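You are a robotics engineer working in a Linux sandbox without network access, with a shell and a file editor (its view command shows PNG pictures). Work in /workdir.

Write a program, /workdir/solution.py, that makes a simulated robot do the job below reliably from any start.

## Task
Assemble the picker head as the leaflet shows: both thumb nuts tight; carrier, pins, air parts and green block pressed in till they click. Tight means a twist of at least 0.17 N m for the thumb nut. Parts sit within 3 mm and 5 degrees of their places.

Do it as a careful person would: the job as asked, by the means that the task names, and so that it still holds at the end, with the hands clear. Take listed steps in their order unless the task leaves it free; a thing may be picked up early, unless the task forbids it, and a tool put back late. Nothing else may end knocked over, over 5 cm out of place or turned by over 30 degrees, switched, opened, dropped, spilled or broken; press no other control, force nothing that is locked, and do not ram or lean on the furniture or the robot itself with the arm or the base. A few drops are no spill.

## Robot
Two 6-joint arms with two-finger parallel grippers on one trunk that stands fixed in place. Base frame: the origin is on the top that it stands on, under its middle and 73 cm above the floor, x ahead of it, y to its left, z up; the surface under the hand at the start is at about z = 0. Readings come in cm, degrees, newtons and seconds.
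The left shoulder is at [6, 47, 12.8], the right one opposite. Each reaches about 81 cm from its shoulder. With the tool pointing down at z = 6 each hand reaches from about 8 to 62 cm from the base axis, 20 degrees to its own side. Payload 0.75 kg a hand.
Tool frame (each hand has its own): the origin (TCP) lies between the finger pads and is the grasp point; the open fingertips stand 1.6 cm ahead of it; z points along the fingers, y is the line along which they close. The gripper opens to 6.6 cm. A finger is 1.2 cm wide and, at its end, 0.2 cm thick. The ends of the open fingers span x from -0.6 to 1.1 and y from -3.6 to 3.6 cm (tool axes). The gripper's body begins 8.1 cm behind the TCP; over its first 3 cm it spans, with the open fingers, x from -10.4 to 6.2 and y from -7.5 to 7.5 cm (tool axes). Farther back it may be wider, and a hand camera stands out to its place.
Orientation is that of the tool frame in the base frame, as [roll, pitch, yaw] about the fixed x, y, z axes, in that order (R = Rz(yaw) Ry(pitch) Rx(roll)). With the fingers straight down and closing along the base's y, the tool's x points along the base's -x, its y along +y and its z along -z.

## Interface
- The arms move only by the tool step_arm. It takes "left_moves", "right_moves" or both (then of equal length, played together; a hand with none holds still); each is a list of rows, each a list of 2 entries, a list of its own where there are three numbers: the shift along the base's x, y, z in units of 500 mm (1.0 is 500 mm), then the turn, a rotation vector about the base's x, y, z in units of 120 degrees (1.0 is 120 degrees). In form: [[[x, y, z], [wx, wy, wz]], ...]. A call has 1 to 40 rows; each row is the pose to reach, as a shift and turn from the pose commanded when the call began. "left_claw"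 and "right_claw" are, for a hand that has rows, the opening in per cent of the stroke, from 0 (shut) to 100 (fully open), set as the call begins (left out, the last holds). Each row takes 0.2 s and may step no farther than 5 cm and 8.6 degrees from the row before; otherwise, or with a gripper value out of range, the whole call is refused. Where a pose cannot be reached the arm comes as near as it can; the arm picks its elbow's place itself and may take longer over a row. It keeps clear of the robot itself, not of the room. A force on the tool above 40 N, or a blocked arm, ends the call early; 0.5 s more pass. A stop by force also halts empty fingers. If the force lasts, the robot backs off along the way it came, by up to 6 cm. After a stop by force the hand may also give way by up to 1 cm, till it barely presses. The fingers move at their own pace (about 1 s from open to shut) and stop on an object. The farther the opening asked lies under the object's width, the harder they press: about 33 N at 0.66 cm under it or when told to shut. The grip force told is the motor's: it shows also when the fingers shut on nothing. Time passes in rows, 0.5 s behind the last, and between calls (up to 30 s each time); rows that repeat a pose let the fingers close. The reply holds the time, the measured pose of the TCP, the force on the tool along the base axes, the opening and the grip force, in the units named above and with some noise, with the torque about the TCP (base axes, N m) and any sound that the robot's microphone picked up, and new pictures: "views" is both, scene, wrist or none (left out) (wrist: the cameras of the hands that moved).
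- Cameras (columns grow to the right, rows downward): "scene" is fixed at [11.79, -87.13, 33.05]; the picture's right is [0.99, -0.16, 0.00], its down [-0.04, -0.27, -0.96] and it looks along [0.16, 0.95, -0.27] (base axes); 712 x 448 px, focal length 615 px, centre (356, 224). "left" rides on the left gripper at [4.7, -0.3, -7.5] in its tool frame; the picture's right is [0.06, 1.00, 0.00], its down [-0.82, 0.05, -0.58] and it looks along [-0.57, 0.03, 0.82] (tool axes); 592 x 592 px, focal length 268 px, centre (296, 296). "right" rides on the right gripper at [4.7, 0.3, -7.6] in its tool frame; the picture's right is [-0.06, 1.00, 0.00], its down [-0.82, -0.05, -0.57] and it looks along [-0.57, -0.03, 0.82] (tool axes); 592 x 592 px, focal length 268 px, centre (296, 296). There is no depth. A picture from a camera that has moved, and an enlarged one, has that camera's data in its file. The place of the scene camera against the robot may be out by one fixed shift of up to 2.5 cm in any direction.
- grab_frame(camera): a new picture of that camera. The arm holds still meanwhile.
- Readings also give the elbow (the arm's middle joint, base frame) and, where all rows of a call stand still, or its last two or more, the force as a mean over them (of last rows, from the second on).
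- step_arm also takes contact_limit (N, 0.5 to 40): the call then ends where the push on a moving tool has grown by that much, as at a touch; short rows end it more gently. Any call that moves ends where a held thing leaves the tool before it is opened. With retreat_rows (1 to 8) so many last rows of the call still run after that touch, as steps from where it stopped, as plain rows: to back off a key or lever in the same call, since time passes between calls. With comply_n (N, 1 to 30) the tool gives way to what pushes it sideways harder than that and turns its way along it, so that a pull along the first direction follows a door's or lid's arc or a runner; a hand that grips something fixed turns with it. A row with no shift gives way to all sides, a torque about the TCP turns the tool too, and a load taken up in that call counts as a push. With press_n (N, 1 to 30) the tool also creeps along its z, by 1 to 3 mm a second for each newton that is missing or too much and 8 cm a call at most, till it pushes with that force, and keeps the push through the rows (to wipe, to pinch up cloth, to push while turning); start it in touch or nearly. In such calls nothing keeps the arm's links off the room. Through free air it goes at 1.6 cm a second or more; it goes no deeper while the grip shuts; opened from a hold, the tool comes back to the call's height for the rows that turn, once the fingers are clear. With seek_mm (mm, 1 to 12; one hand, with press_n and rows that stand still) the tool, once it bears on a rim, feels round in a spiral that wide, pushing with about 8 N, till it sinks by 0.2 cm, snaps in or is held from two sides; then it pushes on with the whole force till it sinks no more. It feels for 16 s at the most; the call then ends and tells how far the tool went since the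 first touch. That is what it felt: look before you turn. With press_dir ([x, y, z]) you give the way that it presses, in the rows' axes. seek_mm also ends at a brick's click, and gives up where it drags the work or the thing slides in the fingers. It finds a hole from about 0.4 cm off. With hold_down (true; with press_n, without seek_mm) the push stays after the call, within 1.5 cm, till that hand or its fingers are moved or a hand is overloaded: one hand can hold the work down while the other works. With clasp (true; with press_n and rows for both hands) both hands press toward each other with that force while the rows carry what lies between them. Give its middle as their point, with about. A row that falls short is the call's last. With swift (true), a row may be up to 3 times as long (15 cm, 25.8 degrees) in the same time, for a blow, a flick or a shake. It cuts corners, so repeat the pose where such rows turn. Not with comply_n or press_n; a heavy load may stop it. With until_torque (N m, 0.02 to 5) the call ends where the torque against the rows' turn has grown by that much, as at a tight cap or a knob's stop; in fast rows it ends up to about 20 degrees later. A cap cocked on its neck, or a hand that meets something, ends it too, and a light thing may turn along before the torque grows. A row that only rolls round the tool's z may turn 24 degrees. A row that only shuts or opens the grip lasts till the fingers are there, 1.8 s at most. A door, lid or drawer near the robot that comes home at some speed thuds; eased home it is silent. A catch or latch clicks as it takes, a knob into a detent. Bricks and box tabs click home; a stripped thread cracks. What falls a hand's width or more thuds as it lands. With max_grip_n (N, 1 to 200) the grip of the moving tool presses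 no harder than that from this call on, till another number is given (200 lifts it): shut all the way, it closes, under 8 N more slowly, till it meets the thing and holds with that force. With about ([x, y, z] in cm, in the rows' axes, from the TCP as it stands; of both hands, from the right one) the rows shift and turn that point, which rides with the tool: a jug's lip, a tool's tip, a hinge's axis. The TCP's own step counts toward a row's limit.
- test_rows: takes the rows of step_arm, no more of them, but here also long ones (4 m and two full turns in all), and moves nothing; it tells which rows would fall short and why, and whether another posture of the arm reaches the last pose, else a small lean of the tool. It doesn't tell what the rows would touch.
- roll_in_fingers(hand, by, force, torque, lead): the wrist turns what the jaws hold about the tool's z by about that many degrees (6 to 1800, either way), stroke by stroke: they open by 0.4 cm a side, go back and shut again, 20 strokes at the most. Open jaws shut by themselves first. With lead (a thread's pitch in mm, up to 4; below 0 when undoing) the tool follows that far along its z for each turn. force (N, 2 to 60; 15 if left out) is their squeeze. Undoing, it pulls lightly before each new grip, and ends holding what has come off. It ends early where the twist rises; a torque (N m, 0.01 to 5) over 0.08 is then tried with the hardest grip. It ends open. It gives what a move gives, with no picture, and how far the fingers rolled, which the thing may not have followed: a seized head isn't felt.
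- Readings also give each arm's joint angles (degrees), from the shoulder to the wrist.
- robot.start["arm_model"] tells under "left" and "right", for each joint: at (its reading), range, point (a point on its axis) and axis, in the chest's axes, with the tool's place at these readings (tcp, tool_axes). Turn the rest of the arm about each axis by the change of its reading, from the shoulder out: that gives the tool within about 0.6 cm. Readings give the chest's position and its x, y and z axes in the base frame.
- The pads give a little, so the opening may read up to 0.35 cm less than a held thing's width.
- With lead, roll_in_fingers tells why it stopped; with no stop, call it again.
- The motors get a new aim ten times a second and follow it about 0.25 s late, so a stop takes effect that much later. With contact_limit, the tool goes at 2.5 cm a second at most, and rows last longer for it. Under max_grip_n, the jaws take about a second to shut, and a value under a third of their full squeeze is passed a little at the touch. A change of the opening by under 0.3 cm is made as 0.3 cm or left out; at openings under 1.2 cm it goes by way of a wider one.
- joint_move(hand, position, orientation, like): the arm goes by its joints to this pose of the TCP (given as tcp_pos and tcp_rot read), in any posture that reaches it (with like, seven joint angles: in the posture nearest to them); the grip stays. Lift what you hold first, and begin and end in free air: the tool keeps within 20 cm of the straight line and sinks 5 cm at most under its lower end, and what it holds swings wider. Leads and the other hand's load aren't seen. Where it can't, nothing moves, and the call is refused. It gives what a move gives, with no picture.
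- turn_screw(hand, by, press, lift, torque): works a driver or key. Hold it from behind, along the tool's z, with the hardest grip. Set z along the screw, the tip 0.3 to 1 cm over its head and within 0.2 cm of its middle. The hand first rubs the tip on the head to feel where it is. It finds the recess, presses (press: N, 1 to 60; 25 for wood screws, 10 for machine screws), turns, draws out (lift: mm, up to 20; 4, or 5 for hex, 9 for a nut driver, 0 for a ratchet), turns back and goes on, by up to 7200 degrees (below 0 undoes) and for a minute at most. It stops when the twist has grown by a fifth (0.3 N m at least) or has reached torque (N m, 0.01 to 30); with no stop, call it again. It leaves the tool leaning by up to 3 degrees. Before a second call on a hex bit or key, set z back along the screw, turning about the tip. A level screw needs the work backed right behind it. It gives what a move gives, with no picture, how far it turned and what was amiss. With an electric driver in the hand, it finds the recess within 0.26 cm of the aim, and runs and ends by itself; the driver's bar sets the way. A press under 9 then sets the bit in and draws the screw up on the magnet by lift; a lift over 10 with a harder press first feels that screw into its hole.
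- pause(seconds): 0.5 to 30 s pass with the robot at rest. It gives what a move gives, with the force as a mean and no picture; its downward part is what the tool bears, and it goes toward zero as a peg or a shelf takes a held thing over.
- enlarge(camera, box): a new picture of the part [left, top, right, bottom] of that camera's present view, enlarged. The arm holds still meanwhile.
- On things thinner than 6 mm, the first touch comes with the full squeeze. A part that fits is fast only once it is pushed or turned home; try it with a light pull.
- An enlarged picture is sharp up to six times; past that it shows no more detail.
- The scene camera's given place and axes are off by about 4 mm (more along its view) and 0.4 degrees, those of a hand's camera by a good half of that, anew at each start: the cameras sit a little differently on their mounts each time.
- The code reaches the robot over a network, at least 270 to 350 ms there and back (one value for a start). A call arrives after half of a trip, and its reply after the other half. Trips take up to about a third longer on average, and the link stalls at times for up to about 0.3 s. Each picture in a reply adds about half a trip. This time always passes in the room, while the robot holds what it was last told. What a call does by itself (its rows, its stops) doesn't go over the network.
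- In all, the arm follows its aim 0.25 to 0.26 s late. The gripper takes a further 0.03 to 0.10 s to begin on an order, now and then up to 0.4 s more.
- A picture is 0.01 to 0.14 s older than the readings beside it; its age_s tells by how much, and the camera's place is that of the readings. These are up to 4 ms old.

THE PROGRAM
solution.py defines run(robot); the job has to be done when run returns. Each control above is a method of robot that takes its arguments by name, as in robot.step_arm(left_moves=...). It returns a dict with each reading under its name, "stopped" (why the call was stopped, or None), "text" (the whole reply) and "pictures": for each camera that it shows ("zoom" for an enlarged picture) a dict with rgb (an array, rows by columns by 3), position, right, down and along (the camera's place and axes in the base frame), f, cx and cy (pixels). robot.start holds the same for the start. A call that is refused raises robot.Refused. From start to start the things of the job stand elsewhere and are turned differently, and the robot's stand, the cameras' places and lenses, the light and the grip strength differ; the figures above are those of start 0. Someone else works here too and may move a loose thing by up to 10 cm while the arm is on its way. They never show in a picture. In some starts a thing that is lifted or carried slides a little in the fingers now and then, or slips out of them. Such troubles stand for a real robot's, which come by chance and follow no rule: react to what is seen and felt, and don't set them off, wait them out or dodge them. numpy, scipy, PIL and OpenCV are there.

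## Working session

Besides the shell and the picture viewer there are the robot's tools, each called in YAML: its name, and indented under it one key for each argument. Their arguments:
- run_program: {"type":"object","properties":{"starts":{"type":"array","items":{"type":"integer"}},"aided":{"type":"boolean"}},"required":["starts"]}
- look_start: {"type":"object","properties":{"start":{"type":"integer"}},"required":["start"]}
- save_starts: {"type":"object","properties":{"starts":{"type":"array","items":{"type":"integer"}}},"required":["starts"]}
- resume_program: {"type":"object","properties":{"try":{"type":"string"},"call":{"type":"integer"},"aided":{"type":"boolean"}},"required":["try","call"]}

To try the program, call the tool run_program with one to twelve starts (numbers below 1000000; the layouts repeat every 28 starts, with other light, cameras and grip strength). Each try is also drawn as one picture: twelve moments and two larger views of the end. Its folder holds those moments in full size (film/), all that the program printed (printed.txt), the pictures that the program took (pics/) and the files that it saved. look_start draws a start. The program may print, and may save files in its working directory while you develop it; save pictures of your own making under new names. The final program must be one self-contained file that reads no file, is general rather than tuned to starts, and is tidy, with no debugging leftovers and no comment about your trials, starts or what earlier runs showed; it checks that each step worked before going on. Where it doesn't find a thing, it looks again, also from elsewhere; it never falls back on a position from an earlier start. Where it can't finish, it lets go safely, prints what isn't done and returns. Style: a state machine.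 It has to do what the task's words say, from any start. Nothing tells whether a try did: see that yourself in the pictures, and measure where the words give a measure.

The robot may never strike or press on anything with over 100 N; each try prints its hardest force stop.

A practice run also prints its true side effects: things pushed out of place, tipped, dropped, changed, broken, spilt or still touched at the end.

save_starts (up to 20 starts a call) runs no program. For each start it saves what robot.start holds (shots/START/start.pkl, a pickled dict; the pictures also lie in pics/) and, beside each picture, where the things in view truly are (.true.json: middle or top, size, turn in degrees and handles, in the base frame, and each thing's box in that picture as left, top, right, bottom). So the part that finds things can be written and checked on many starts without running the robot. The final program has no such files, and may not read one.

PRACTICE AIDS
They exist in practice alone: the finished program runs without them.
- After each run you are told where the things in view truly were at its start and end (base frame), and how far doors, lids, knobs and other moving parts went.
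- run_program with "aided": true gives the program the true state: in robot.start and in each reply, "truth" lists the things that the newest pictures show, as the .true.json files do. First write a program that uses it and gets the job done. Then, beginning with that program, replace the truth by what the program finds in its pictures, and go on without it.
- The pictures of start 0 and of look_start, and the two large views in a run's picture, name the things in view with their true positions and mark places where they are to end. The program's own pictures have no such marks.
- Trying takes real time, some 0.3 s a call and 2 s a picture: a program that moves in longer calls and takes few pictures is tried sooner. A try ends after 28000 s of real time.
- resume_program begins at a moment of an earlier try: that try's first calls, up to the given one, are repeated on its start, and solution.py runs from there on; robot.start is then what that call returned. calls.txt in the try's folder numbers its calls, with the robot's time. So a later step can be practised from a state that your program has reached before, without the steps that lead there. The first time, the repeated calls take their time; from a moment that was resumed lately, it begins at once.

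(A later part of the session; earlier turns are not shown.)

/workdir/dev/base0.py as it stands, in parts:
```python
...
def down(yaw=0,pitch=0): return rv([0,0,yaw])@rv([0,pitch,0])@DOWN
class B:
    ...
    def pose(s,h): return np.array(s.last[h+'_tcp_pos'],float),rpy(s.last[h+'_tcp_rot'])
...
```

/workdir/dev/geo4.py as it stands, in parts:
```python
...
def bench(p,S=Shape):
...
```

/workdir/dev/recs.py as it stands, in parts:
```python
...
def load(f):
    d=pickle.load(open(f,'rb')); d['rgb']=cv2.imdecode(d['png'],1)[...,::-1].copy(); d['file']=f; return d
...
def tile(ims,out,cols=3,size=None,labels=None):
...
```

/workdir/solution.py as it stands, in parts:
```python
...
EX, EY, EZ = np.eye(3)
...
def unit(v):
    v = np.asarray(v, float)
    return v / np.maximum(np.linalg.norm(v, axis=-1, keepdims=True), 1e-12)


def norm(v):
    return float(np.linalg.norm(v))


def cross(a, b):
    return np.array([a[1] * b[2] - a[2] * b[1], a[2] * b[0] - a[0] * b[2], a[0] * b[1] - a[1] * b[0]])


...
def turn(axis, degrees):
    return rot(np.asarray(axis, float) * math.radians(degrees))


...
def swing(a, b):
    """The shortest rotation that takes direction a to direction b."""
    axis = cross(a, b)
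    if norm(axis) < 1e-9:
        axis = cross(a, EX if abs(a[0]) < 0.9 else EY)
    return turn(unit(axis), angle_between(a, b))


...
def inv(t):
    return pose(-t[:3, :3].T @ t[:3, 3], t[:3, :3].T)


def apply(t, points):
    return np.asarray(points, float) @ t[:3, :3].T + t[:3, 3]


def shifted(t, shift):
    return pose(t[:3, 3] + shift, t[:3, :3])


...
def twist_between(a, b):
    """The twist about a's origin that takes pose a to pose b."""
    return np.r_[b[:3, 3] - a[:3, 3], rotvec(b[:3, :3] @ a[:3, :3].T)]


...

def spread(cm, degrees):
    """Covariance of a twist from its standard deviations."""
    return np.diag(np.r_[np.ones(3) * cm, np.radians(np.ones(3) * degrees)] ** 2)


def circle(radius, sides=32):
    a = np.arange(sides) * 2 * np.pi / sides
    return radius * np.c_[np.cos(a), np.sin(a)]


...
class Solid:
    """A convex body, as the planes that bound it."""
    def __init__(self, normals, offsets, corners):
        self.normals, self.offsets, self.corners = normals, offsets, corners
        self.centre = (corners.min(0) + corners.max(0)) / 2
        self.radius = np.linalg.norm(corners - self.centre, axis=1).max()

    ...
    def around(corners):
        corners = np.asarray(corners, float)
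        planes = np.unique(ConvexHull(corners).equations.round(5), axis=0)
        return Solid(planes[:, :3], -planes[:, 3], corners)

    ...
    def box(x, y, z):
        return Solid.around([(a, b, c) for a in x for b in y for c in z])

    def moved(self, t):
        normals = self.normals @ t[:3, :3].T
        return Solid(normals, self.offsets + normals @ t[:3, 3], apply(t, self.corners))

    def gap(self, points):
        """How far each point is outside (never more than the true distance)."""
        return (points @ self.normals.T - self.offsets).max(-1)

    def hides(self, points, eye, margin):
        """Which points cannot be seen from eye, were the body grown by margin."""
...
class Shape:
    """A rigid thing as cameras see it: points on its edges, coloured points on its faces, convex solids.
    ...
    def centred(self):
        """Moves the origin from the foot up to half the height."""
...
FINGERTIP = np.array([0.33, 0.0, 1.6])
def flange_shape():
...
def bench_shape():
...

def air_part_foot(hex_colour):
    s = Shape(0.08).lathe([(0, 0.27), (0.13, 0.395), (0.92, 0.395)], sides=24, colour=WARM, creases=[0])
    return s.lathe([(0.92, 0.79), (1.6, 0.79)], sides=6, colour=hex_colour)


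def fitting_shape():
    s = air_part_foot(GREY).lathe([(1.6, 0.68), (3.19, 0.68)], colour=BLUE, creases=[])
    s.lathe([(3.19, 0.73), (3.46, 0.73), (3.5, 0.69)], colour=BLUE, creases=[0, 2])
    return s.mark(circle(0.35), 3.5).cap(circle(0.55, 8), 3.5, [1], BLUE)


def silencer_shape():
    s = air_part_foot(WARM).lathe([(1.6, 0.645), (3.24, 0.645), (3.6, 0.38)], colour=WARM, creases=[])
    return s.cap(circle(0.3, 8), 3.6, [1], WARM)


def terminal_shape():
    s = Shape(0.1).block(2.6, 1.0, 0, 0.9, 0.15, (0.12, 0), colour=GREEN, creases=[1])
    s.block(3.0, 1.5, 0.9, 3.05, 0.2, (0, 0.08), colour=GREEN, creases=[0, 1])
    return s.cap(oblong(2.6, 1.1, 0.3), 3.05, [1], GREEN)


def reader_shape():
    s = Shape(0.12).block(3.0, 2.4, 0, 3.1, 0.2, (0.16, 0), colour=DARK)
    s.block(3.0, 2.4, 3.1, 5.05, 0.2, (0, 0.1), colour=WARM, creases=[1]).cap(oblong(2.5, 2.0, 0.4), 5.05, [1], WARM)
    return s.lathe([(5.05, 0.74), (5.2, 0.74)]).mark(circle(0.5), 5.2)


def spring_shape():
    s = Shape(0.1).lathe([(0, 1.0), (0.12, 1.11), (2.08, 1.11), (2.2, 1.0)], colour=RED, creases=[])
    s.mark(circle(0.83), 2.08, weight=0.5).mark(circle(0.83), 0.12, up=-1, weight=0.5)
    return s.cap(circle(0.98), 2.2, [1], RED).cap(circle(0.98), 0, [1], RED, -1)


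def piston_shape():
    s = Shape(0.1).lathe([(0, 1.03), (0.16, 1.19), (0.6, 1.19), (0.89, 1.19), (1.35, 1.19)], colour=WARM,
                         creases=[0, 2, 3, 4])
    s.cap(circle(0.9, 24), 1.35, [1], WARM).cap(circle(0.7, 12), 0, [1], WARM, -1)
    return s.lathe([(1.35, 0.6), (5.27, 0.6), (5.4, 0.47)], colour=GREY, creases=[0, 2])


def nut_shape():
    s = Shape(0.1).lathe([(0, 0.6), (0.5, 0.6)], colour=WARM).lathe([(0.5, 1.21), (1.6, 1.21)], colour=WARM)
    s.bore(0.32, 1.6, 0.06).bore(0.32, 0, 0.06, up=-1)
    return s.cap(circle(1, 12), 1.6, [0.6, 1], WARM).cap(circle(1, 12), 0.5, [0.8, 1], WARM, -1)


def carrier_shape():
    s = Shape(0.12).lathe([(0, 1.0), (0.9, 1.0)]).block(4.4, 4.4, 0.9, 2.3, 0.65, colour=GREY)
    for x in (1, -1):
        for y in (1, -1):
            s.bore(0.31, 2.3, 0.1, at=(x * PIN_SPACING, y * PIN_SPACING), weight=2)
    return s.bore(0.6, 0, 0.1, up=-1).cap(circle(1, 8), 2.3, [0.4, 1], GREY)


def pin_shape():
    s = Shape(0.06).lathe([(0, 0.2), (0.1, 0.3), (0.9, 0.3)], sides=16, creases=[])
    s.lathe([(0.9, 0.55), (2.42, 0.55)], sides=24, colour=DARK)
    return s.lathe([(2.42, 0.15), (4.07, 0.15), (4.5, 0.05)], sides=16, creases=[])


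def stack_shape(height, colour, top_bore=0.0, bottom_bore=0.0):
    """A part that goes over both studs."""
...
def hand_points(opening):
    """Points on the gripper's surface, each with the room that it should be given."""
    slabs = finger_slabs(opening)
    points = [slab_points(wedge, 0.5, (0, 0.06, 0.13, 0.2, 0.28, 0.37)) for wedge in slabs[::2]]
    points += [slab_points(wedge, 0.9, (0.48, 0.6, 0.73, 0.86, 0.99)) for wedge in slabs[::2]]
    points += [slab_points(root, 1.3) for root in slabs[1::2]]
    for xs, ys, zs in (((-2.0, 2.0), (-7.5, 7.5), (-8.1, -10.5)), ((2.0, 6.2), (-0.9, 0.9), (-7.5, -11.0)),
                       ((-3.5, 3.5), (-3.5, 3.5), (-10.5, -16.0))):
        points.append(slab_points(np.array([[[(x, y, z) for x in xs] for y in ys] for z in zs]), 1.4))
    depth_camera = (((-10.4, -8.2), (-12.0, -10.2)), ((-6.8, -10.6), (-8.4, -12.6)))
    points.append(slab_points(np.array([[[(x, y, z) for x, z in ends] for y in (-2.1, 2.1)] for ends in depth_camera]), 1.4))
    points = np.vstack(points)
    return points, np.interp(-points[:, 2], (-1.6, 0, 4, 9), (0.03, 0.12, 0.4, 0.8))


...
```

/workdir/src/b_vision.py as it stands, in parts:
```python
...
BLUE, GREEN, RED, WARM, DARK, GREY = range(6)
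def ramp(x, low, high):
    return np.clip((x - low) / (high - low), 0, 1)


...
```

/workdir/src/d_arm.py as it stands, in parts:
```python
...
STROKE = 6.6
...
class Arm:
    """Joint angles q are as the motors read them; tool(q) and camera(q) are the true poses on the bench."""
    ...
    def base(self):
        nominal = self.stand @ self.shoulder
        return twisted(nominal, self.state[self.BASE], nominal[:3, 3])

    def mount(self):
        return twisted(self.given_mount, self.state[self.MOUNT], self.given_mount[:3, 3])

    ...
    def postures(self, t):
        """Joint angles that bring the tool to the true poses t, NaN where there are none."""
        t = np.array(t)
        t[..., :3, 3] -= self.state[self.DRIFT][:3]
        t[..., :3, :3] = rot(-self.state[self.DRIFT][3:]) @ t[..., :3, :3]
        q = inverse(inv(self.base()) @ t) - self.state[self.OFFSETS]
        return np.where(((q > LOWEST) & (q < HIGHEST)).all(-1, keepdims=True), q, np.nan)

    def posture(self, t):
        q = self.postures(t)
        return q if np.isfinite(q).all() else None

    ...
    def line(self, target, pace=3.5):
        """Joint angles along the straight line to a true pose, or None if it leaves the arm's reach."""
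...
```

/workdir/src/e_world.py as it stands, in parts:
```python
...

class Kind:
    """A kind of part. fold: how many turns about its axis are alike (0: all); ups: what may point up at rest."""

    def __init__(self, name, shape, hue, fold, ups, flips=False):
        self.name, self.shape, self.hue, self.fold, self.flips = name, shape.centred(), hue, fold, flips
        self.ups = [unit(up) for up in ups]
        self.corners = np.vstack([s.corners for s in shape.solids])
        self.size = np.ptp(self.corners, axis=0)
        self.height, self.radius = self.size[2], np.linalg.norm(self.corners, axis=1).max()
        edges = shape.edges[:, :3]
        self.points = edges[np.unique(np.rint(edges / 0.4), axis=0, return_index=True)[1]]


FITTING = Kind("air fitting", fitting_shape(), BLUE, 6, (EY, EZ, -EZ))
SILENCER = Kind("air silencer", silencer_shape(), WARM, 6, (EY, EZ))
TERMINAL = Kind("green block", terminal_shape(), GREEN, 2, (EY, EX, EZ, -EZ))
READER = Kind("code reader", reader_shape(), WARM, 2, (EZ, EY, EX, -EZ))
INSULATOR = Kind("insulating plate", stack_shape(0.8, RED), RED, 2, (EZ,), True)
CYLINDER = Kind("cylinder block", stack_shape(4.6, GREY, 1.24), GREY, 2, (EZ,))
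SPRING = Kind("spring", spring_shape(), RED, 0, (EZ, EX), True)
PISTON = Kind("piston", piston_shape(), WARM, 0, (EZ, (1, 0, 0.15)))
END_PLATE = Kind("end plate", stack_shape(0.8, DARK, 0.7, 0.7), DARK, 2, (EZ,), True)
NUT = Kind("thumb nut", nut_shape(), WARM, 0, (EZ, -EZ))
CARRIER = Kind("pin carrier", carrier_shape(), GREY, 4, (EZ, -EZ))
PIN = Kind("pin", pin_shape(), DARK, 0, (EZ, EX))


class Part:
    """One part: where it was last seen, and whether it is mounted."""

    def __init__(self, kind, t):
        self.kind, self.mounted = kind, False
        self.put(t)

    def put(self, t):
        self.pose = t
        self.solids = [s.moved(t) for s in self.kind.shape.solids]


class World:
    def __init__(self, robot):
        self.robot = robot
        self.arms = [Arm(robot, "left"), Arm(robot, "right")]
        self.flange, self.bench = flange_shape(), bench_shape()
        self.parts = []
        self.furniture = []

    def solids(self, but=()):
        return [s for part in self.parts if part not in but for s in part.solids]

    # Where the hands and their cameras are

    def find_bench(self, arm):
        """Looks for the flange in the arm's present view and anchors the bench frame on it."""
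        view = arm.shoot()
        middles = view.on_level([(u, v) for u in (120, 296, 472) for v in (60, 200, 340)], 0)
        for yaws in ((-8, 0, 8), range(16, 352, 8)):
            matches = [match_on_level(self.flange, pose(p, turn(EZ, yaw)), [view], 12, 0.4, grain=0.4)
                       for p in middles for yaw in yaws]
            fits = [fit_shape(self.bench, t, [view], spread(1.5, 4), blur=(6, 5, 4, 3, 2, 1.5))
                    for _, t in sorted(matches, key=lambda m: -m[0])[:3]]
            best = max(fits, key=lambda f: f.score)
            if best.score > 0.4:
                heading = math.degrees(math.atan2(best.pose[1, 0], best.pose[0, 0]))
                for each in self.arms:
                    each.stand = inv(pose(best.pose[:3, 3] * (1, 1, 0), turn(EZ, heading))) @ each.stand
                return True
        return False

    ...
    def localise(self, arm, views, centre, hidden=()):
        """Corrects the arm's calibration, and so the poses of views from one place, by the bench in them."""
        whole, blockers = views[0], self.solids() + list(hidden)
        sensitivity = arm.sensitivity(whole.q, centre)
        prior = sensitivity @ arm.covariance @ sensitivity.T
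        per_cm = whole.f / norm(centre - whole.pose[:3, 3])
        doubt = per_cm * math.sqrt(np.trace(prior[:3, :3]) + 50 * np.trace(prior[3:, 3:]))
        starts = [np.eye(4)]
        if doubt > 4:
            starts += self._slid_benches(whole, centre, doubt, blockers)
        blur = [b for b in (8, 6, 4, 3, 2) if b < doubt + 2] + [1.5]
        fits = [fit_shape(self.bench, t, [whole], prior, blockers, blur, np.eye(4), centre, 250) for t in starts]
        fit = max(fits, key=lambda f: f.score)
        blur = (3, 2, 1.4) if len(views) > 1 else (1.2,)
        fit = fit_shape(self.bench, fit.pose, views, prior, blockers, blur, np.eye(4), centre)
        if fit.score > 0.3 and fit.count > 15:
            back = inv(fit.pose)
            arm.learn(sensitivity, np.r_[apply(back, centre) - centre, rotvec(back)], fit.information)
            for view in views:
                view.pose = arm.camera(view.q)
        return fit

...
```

```bash
cd /workdir && python - <<'E'
s=open('src/a_geometry.py').read()
s=s.replace('''        self.centre = (corners.min(0) + corners.max(0)) / 2
''','''        self.bounds = np.array([corners.min(0), corners.max(0)])
        self.centre = self.bounds.mean(0)
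''')
s=s.replace('''def spread(cm, degrees):''','''def heading_of(t):
    return math.degrees(math.atan2(t[1, 0], t[0, 0]))


def spread(cm, degrees):''')
open('src/a_geometry.py','w').write(s)

s=open('src/c_models.py').read()
s=s.replace('''def air_part_foot(''','''def leaflet_shape():
    """The board that the leaflet leans on; its origin is under the middle of its lower edge."""
    s, face = Shape(0.6), unit((-0.87, 0, 0.49))
    corners = np.array([(0, -21.1, 0.55), (0, 21.1, 0.55), (14.85, 21.1, 26.7), (14.85, -21.1, 26.7)])
    for a, b in zip(corners, np.roll(corners, -1, 0)):
        s.line(a, b, face, face)
    s.solids.append(Solid.around([(x, y, z) for x, z in ((-0.3, 0), (14.9, 26.8), (18, 0)) for y in (-21.2, 21.2)]))
    return s


def column(x, y, radius, height):
    return Solid.around([(x + u, y + v, z) for u, v in circle(radius, 12) for z in (0, height)])


def air_part_foot(''')
s=s.replace('''((-3.5, 3.5), (-3.5, 3.5), (-10.5, -16.0))):''','''((-3.5, 3.5), (-3.5, 3.5), (-10.5, -24.0))):''')
open('src/c_models.py','w').write(s)

s=open('src/e_world.py').read()
old=s[s.index('class Kind:'):s.index('class Part:')]
new='''class Kind:
    """A kind of part.

    fold: how many turns about its axis are alike (0: all); flips: whether both ends are alike.
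    rests: its directions that point up when it is laid down; falls: others that may be found pointing up.
    holds: where it is gripped, as closing direction, width, height over its foot and the fingertips' reach past that.
    """

    def __init__(self, name, shape, hue, fold, rests, falls, holds, flips=False):
        self.name, self.shape, self.hue, self.fold, self.flips = name, shape.centred(), hue, fold, flips
        self.rests, self.ups, self.holds = [unit(up) for up in rests], [unit(up) for up in rests + falls], holds
        self.corners = np.vstack([s.corners for s in shape.solids])
        self.height, self.radius = np.ptp(self.corners[:, 2]), np.linalg.norm(self.corners, axis=1).max()
        edges = shape.edges[:, :3]
        self.points = edges[np.unique(np.rint(edges / 0.4), axis=0, return_index=True)[1]]

    def twins(self):
        """The turns that leave it as it is."""
        turns = [turn(EZ, a) for a in range(0, 360, 360 // (self.fold or 24))]
        return np.array([pose(r=r @ flip) for r in turns for flip in (np.eye(3), turn(EX, 180))[:1 + self.flips]])

    def yaws(self, up, step):
        """The headings that differ when it lies with this direction up."""
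        if abs(up[2]) > 0.9:
            return np.arange(0, 360 / self.fold, step) if self.fold else [0]
        return np.arange(0, 180 if self.flips else 360, step)


FITTING = Kind("air fitting", fitting_shape(), BLUE, 0, [EY], [EZ, -EZ], [(EX, 1.4, 2.55, 0.35)])
SILENCER = Kind("air silencer", silencer_shape(), WARM, 0, [EY], [EZ], [(EX, 1.3, 2.5, 0.35)])
TERMINAL = Kind("green block", terminal_shape(), GREEN, 2, [EY, EX], [EZ, -EZ],
                [(EX, 3.0, 2.0, 0.4), (EY, 1.5, 2.0, 0.5)])
READER = Kind("code reader", reader_shape(), WARM, 2, [EZ, EY, EX], [-EZ], [(EX, 3.0, 3.4, 0.7), (EY, 2.4, 3.4, 0.8)])
INSULATOR = Kind("insulating plate", stack_shape(0.8, RED), RED, 2, [EZ], [], [(EX, 5.2, 0.4, 0.6)], True)
CYLINDER = Kind("cylinder block", stack_shape(4.6, GREY, 1.24), GREY, 2, [EZ], [], [(EX, 5.2, 3.2, 0.9)])
SPRING = Kind("spring", spring_shape(), RED, 0, [EZ], [EY], [(EX, 2.22, 1.55, 0.5)], True)
PISTON = Kind("piston", piston_shape(), WARM, 0, [EZ], [(0, 1, -0.15)], [(EX, 1.2, 4.0, 0.4)])
END_PLATE = Kind("end plate", stack_shape(0.8, DARK, 0.7, 0.7), DARK, 2, [EZ], [], [(EX, 5.2, 0.4, 0.6)], True)
NUT = Kind("thumb nut", nut_shape(), WARM, 0, [EZ, EY], [-EZ], [(EX, 2.42, 1.05, 0.5)])
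CARRIER = Kind("pin carrier", carrier_shape(), GREY, 4, [EZ, EY], [-EZ], [(EX, 4.4, 1.6, 0.65)])
PIN = Kind("pin", pin_shape(), DARK, 0, [EY], [EZ], [(EX, 1.1, 1.7, 0.45)])


'''
s=s.replace(old,new)
old=s[s.index('class Part:'):s.index('    # Where the hands and their cameras are')]
new='''class Part:
    """One part: where it was last seen, the views that showed it there, and whether it is mounted."""

    def __init__(self, kind, t, views=()):
        self.kind, self.views, self.mounted = kind, list(views), False
        self.put(t)

    def put(self, t):
        self.pose = t
        self.solids = [s.moved(t) for s in self.kind.shape.solids]


class World:
    def __init__(self, robot):
        self.arms = [Arm(robot, "left"), Arm(robot, "right")]
        self.flange, self.bench, self.leaflet = flange_shape(), bench_shape(), leaflet_shape()
        self.parts = []
        self.furniture = {}

    def solids(self, but=()):
        return [s for part in self.parts if part not in but for s in part.solids]

    def floor(self, points):
        """The height of the bench under each point."""
        heights = np.zeros(len(points))
        for solid in self.bench.solids:
            if solid.bounds[1, 2] < 5:
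                over = ((points[:, :2] > solid.bounds[0, :2]) & (points[:, :2] < solid.bounds[1, :2])).all(1)
                heights[over] = np.maximum(heights[over], solid.bounds[1, 2])
        return heights

    def lowered(self, kind, t):
        """The pose t, shifted up or down till the part touches the bench."""
        points = apply(t, kind.points)
        return shifted(t, EZ * (self.floor(points) - points[:, 2]).max())

    def room(self, points, wanted=0.0, but=(), far=2.5):
        """The least gap between the points and anything else, beyond the gap that each point wants."""
        solids = self.bench.solids + list(self.furniture.values()) + self.solids(but)
        wanted = np.broadcast_to(wanted, len(points))
        least = min(far, (points[:, 2] - wanted).min())
        bounds = np.array([s.bounds for s in solids]) + [[-far - 1], [far + 1]]
        for k in np.flatnonzero(((bounds[:, 0] < points.max(0)) & (bounds[:, 1] > points.min(0))).all(1)):
            near = ((points > bounds[k, 0]) & (points < bounds[k, 1])).all(1)
            if near.any():
                least = min(least, (solids[k].gap(points[near]) - wanted[near]).min())
        return least

    def hand_room(self, tool, opening, but=()):
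        points, wanted = hand_points(round(opening * 5) / 5)
        return self.room(apply(tool, points), wanted, but)

'''
s=s.replace(old,new)
old=s[s.index('                heading = math.degrees(math.atan2(best.pose[1, 0]'):s.index('                return True')]
new='''                stand = inv(pose(best.pose[:3, 3] * (1, 1, 0), turn(EZ, heading_of(best.pose)))) @ arm.stand
                for each in self.arms:
                    each.stand = stand
                    self.furniture[each.hand] = column(*each.base()[:2, 3], 10, 22)
                self.furniture["mast"] = column(*stand[:2, 3], 5.5, 70)
                self.furniture["leaflet"] = Solid.around([(x, y, z) for x, z in ((11, 0), (26, 27), (35, 0))
                                                          for y in (-32, 32)])
                self.furniture["cloth"] = Solid.box((-16, 1), (-58, -36), (0, 4.5))
'''
s=s.replace(old,new)
s=s.replace('''        whole, blockers = views[0], self.solids() + list(hidden)''','''        whole, blockers = views[0], self.solids() + list(hidden)''')
open('src/e_world.py','w').write(s)
E
cat > src/f_plan.py <<'E'

# ----------------------------------------------------------------------------
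# Planning: paths, viewpoints, and the grips that take a part to its place.
# ----------------------------------------------------------------------------

HOVER = 5.5
SIGHT = unit((-0.16, 0, 0.99))


def strain(q):
    """How awkward joint angles are: small in the middle of their range, infinite where there are none."""
    q = np.degrees(q)
    excess = np.stack([(52 - q[..., 2]) / 20, (28 - q[..., 4]) / 12, (q[..., 4] - 110) / 7, (q[..., 1] - 58) / 6,
                       (np.abs(q[..., 3]) - 110) / 30, (np.abs(q[..., 5]) - 150) / 12, (q[..., 2] - 155) / 10])
    return np.nan_to_num((np.maximum(excess, 0) ** 2).sum(0), nan=np.inf)


def tool_down(yaw, tilt=0.0):
    """The tool's axes; a positive tilt, about the closing direction, takes the camera's side down."""
    return turn(EZ, yaw) @ np.diag([-1.0, 1, -1]) @ turn(EY, -tilt)


def lifted(tools, height):
    tools = np.array(tools)
    tools[..., 2, 3] += height
    return tools


def joint_path(arm, stops):
    path = []
    for a, b in zip(stops, stops[1:]):
        count = math.ceil(max(np.abs(b - a).max() / 0.11, norm((arm.tool(a) - arm.tool(b))[:3, 3]) / 3.5, 1e-3))
        path += [a + (b - a) * (k + 1) / count for k in range(count)]
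    return path


def raised(arm, tool, height):
    """Joint angles with the tool at this height at least, drawn toward the shoulder where the arm is too short."""
    inward = unit((arm.base() - tool)[:3, 3] * (1, 1, 0))
    for pull in range(20):
        q = arm.posture(shifted(tool, EZ * max(height - tool[2, 3], 0) + inward * pull))
        if q is not None and (q[2] > 0.55 or not pull):
            return [q]
    return []


def clear_path(world, arm, goal, held=None, in_hand=None):
    """Joint angles from here to goal along which the hand, and the part that it holds, touch nothing; or None."""
    def room(q):
        tool = arm.tool(q)
        least = world.hand_room(tool, arm.opening, [held])
        return min(least, world.room(apply(tool @ in_hand, held.kind.points), 0, [held])) if held else least

    enough = min(1.5, room(arm.q) - 0.15, room(goal) - 0.15)
    home = arm.posture(arm.stand @ pose((28, 16 * arm.side, 22), tool_down(-60 * arm.side)))
    for middle in ([], [home]):
        for height in (0, 9, 12, 15, 18, 22):
            stops = [arm.q, *raised(arm, arm.tool(), height), *middle, *raised(arm, arm.tool(goal), height), goal]
            path = joint_path(arm, stops)
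            halves = [(a + b) / 2 for a, b in zip(path, path[1:])]
            if all(room(q) >= enough for q in path[::-1] + halves):
                return path
    return None


def viewpoints(world, arms, point, distance, avoid=(), slant=15):
    """Arms and tool poses from which the camera sees a point, best first.

    The line of sight leans about slant degrees from upright, and away from the directions in avoid.
    """
    axes = np.array([tool_down(yaw, tilt) for yaw in range(0, 360, 15) for tilt in range(-50, 41, 10)])
    options = []
    for arm in arms:
        tools = np.tile(np.eye(4), (len(axes), 1, 1))
        tools[:, :3, :3], tools[:, :3, 3] = axes, point - axes @ (arm.mount()[:3, 3] + distance * SIGHT)
        q, sight = arm.postures(tools), axes @ SIGHT
        costs = strain(q) + 0.25 * np.nan_to_num(np.abs(q - arm.q).max(1))
        costs += ((np.degrees(np.arccos(-sight[:, 2])) - slant) / 25) ** 2
        for direction in avoid:
            costs += 2 * ramp(sight @ direction, 0.8, 0.98)
        options += [(cost, arm, tool) for cost, tool in zip(costs, tools) if cost < 8]
    for _, arm, tool in sorted(options, key=lambda option: option[0]):
        eye = apply(tool, arm.mount()[:3, 3])
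        blockers = world.bench.solids + list(world.furniture.values())
        blockers += [s for s in world.solids() if norm(s.centre - point) > 2.5]
        if (tool[2, 3] > 7 and world.hand_room(tool, STROKE) > 1.5
                and not any(s.hides((point + 0.3 * EZ)[None], eye, 0.1)[0] for s in blockers if s.gap(point) > 0.3)):
            yield arm, tool


@functools.lru_cache(maxsize=None)
def grips_of(kind):
    """The tool's poses in a part's frame that hold it, one of each set of twins, and the widths held."""
    grips, widths = [], []
    for closing, width, height, reach in kind.holds:
        for angle in (0, 4, 8, *np.arange(15, 181, 7.5), 38, 41, 49, 52):
            ahead = turn(closing, angle) @ -EZ
            for y in (closing, -closing):
                axes = np.array([cross(y, ahead), y, ahead]).T
                grip = pose(EZ * (height - kind.height / 2) + reach * ahead - axes @ FINGERTIP, axes)
                points = apply(grip, hand_points(width)[0])
                if min(s.gap(points).min() for s in kind.shape.solids) > -0.13:
                    grips.append(grip)
                    widths.append(width)
    return np.array(grips), np.array(widths)


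def levelled(kind, t):
    """The pose of a round part, rolled so that its x lies level."""
    if kind.fold or abs(t[2, 2]) > 0.995:
        return t
    x = unit(cross(EZ, t[:3, 2]))
    return pose(t[:3, 3], np.array([x, cross(t[:3, 2], x), t[:3, 2]]).T)


class Leg:
    """One carry: the arm, the tool's poses where it takes the part and leaves it, and the part's pose there."""

    def __init__(self, arm, pick, opening, width, place, end, final):
        self.arm, self.pick, self.opening, self.width = arm, pick, opening, width
        self.place, self.end, self.final = place, end, final


class Planner:
    """Finds the cheapest chain of carries from where a part lies to its seat, setting it down on the way if need be.

    A station is a pose of the part: 0 is where it lies, 1 its seat, the others are free spots. An option is a grip by
    one arm at one station; options with the same key hold the part alike. Room is checked only for chosen options.
    """

    def __init__(self, world, part, seat, set_down_cost, banned=()):
        self.world, self.part, self.seat, self.banned = world, part, seat, banned
        self.set_down_cost = set_down_cost
        self.grips, self.widths = grips_of(part.kind)
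        self.stations, self.tools = [], np.zeros((0, 4, 4))
        self.station, self.key, self.cost = np.zeros(0, int), np.zeros(0, int), np.zeros(0)
        self.openings = {}
        self._add([levelled(part.kind, part.pose)], HOVER, 42)
        self._add([lifted(seat.pose, seat.drop)], seat.entry - seat.drop + 1.0, 3)
        at_seat = self.station == 1
        tilt = np.degrees(np.arccos(np.clip(-self.tools[at_seat, 2, 2], -1, 1)))
        self.cost[at_seat] += (tilt / seat.tilt) ** 2

    def _add(self, poses, hover, skew_limit):
        """Adds stations that differ from the first one by a shift and a turn about the upright."""
        tools = poses[0] @ self.part.kind.twins()[:, None] @ self.grips
        grips = np.broadcast_to(np.arange(len(self.grips)), tools.shape[:2])
        usable = (tools[..., 2, 2] < -0.45) & (np.abs(tools[..., 2, 1]) < math.sin(math.radians(skew_limit)))
        tools, grips = tools[usable], grips[usable]
        points, wanted = hand_points(3.0)
        usable = (tools[:, 2, :3] @ points.T + tools[:, 2, 3:] - wanted).min(1) > -0.35
        tools, grips = tools[usable], grips[usable]
        costs = (np.arccos(np.clip(-tools[:, 2, 2], -1, 1)) / 1.0) ** 2 + (tools[:, 2, 1] / 0.35) ** 2
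        tools = (np.array(poses) @ inv(poses[0]))[:, None] @ tools
        stations = len(self.stations) + np.arange(len(poses))
        self.stations += poses
        for index, arm in enumerate(self.world.arms):
            total = costs + 0.5 * (strain(arm.postures(tools)) + strain(arm.postures(lifted(tools, hover))))
            rows, columns = np.nonzero(total < 9)
            self.tools = np.r_[self.tools, tools[rows, columns]]
            self.station = np.r_[self.station, stations[rows]]
            self.key = np.r_[self.key, 2 * grips[columns] + index]
            self.cost = np.r_[self.cost, total[rows, columns]]

    def _add_spots(self):
        kind, world = self.part.kind, self.world
        ring = np.vstack([circle(r, 12) for r in np.arange(0.5, kind.radius + 1, 0.7)])
        spots = []
        for x in (-13.0, -10.0, -21.0, -25.0):
            for y in np.arange(-27.0, 28, 3):
                floors = world.floor(ring + (x, y))
                room = world.room(np.c_[ring + (x, y), floors + 1.2], 0, [self.part], 6)
                if np.ptp(floors) < 0.1 and room > 1.1:
                    near = min([norm(s.bounds.mean(0)[:2] - (x, y)) - s.radius for s in world.solids([self.part])] + [8])
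                    spots.append((near + 2 * (floors[0] > 0), np.array([x, y, floors[0]])))
        chosen = []
        for _, spot in sorted(spots, key=lambda s: -s[0]):
            if len(chosen) < 8 and all(norm(spot - other) > 6.5 for other in chosen):
                chosen.append(spot)
        for up in kind.rests:
            axes = swing(up, EZ)
            height = -(kind.corners @ axes[2]).min()
            poses = [pose(spot + EZ * height, turn(EZ, yaw) @ axes) for spot in chosen for yaw in kind.yaws(up, 20)]
            if poses:
                self._add(poses, HOVER, 3)

    def _check(self, option):
        """Adds to an option's cost what its lack of room is worth, and chooses how wide the fingers open there."""
        tool, station, arm = self.tools[option], self.station[option], self.world.arms[self.key[option] % 2]
        width, choices = self.widths[self.key[option] // 2], []
        for margin, cost in ((0.7, 0),) if station == 1 else ((1.5, 0), (0.8, 0.5)):
            opening = min(width + margin, STROKE)
            room = self.world.hand_room(tool, opening, [self.part])
            choices.append((cost + (max(0.12 - room, 0) / 0.15) ** 2 if room > -0.5 else np.inf, opening))
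        cost, self.openings[option] = min(choices)
        for hand, other in self.banned:
            cost += 4 * (hand == arm.hand and norm(twist_between(tool, other) * (0.5, 0.5, 0.5, 4, 4, 4)) < 1)
        self.cost[option] += cost

    def _cheapest(self):
        """The cost and the options of the cheapest chain."""
        def least(index, values, size):
            table = np.full(size, np.inf)
            np.minimum.at(table, index, values)
            return table

        taking = [np.where(self.station == 0, self.cost, np.inf)]
        leaving = []
        for _ in range(4 if len(self.stations) > 2 else 1):
            leaving.append(self.cost + least(self.key, taking[-1], 2 * len(self.grips))[self.key])
            lying = least(self.station, leaving[-1], len(self.stations))[self.station]
            taking.append(np.where(self.station > 1, lying + self.set_down_cost + self.cost, np.inf))
        totals = [np.where(self.station == 1, costs, np.inf).min(initial=np.inf) for costs in leaving]
        chain, station = [], 1
        if np.isfinite(min(totals)):
            for leg in range(int(np.argmin(totals)), -1, -1):
                leave = np.where(self.station == station, leaving[leg], np.inf).argmin()
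                take = np.where(self.key == self.key[leave], taking[leg], np.inf).argmin()
                chain, station = [take, leave] + chain, self.station[take]
        return min(totals), chain

    def _solve(self):
        while True:
            total, chain = self._cheapest()
            unchecked = [option for option in chain if option not in self.openings]
            if not unchecked:
                return total, chain
            for option in set(unchecked):
                self._check(option)

    def first_leg(self):
        total, chain = self._solve()
        if total > self.set_down_cost + 1:
            self._add_spots()
            total, chain = self._solve()
        if not chain:
            return None
        take, leave = chain[:2]
        self.total, self.chain = total, chain
        return Leg(self.world.arms[self.key[take] % 2], self.tools[take], self.openings[take],
                   self.widths[self.key[take] // 2], self.tools[leave], self.stations[self.station[leave]],
                   len(chain) == 2)
E
python - <<'E'
import json,glob
for k in (3,7,9,12,13):
    T={}
    for f in glob.glob(f'/workdir/shots/{k}/pics/*.true.json'):
        for t in json.load(open(f))['things']: T[(t['name'],tuple(t['centre']))]=t
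    print(k,[(t['name'][-8:],t['centre'],t['yaw'],t['tilt']) for t in T.values() if t['name'] in('air fitting','air silencer','terminal block','code reader','brass piston','pin carrier')])
E
```

```text
3 [('s piston', [9.0, 16.6, 1.0], 94.0, 99), ('e reader', [26.0, -7.6, 3.4], 62.0, 0), (' carrier', [43.6, -2.1, 1.5], -76.0, 25), (' fitting', [33.2, -22.9, 1.0], -140.0, 69), ('silencer', [22.2, -23.0, 0.9], 1.0, 101), ('al block', [19.0, -17.4, 1.6], -163.0, 90)]
7 [('s piston', [22.1, 12.4, 3.5], -23.0, 0), ('e reader', [44.6, -2.1, 1.6], -158.0, 99), (' carrier', [14.2, -7.0, 1.2], -81.0, 0), (' fitting', [24.4, -20.4, 1.5], -180.0, 90), ('silencer', [24.5, -5.2, 1.5], 117.0, 92), ('al block', [26.7, -12.5, 1.6], 99.0, 90)]
9 [('s piston', [23.3, 16.8, 3.5], -19.0, 0), ('e reader', [36.8, -21.0, 3.4], -27.0, 0), (' carrier', [21.5, -7.0, 2.0], -90.0, 0), (' fitting', [26.1, -16.4, 1.5], -30.0, 90), ('silencer', [42.3, -17.0, 1.4], 93.0, 109), ('al block', [20.3, -13.9, 1.6], -48.0, 90)]
12 [('s piston', [27.7, 6.4, 3.5], -77.0, 0), ('e reader', [50.1, -10.3, 1.5], -87.0, 90), (' carrier', [25.3, -20.4, 2.0], -112.0, 0), (' fitting', [35.2, -32.9, 0.7], -95.0, 90), ('silencer', [46.7, -26.8, 1.5], -47.0, 92), ('al block', [48.0, -18.2, 1.3], 0.0, 96)]
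13 [('s piston', [19.0, 7.7, 1.0], -83.0, 99), ('e reader', [26.9, -32.2, 3.4], 167.0, 0), (' carrier', [29.2, -24.6, 2.0], -44.0, 0), (' fitting', [45.3, -20.9, 1.5], 9.0, 90), ('silencer', [49.7, -34.9, 1.5], -110.0, 92), ('al block', [35.8, -27.2, 1.6], 139.0, 90)]
```

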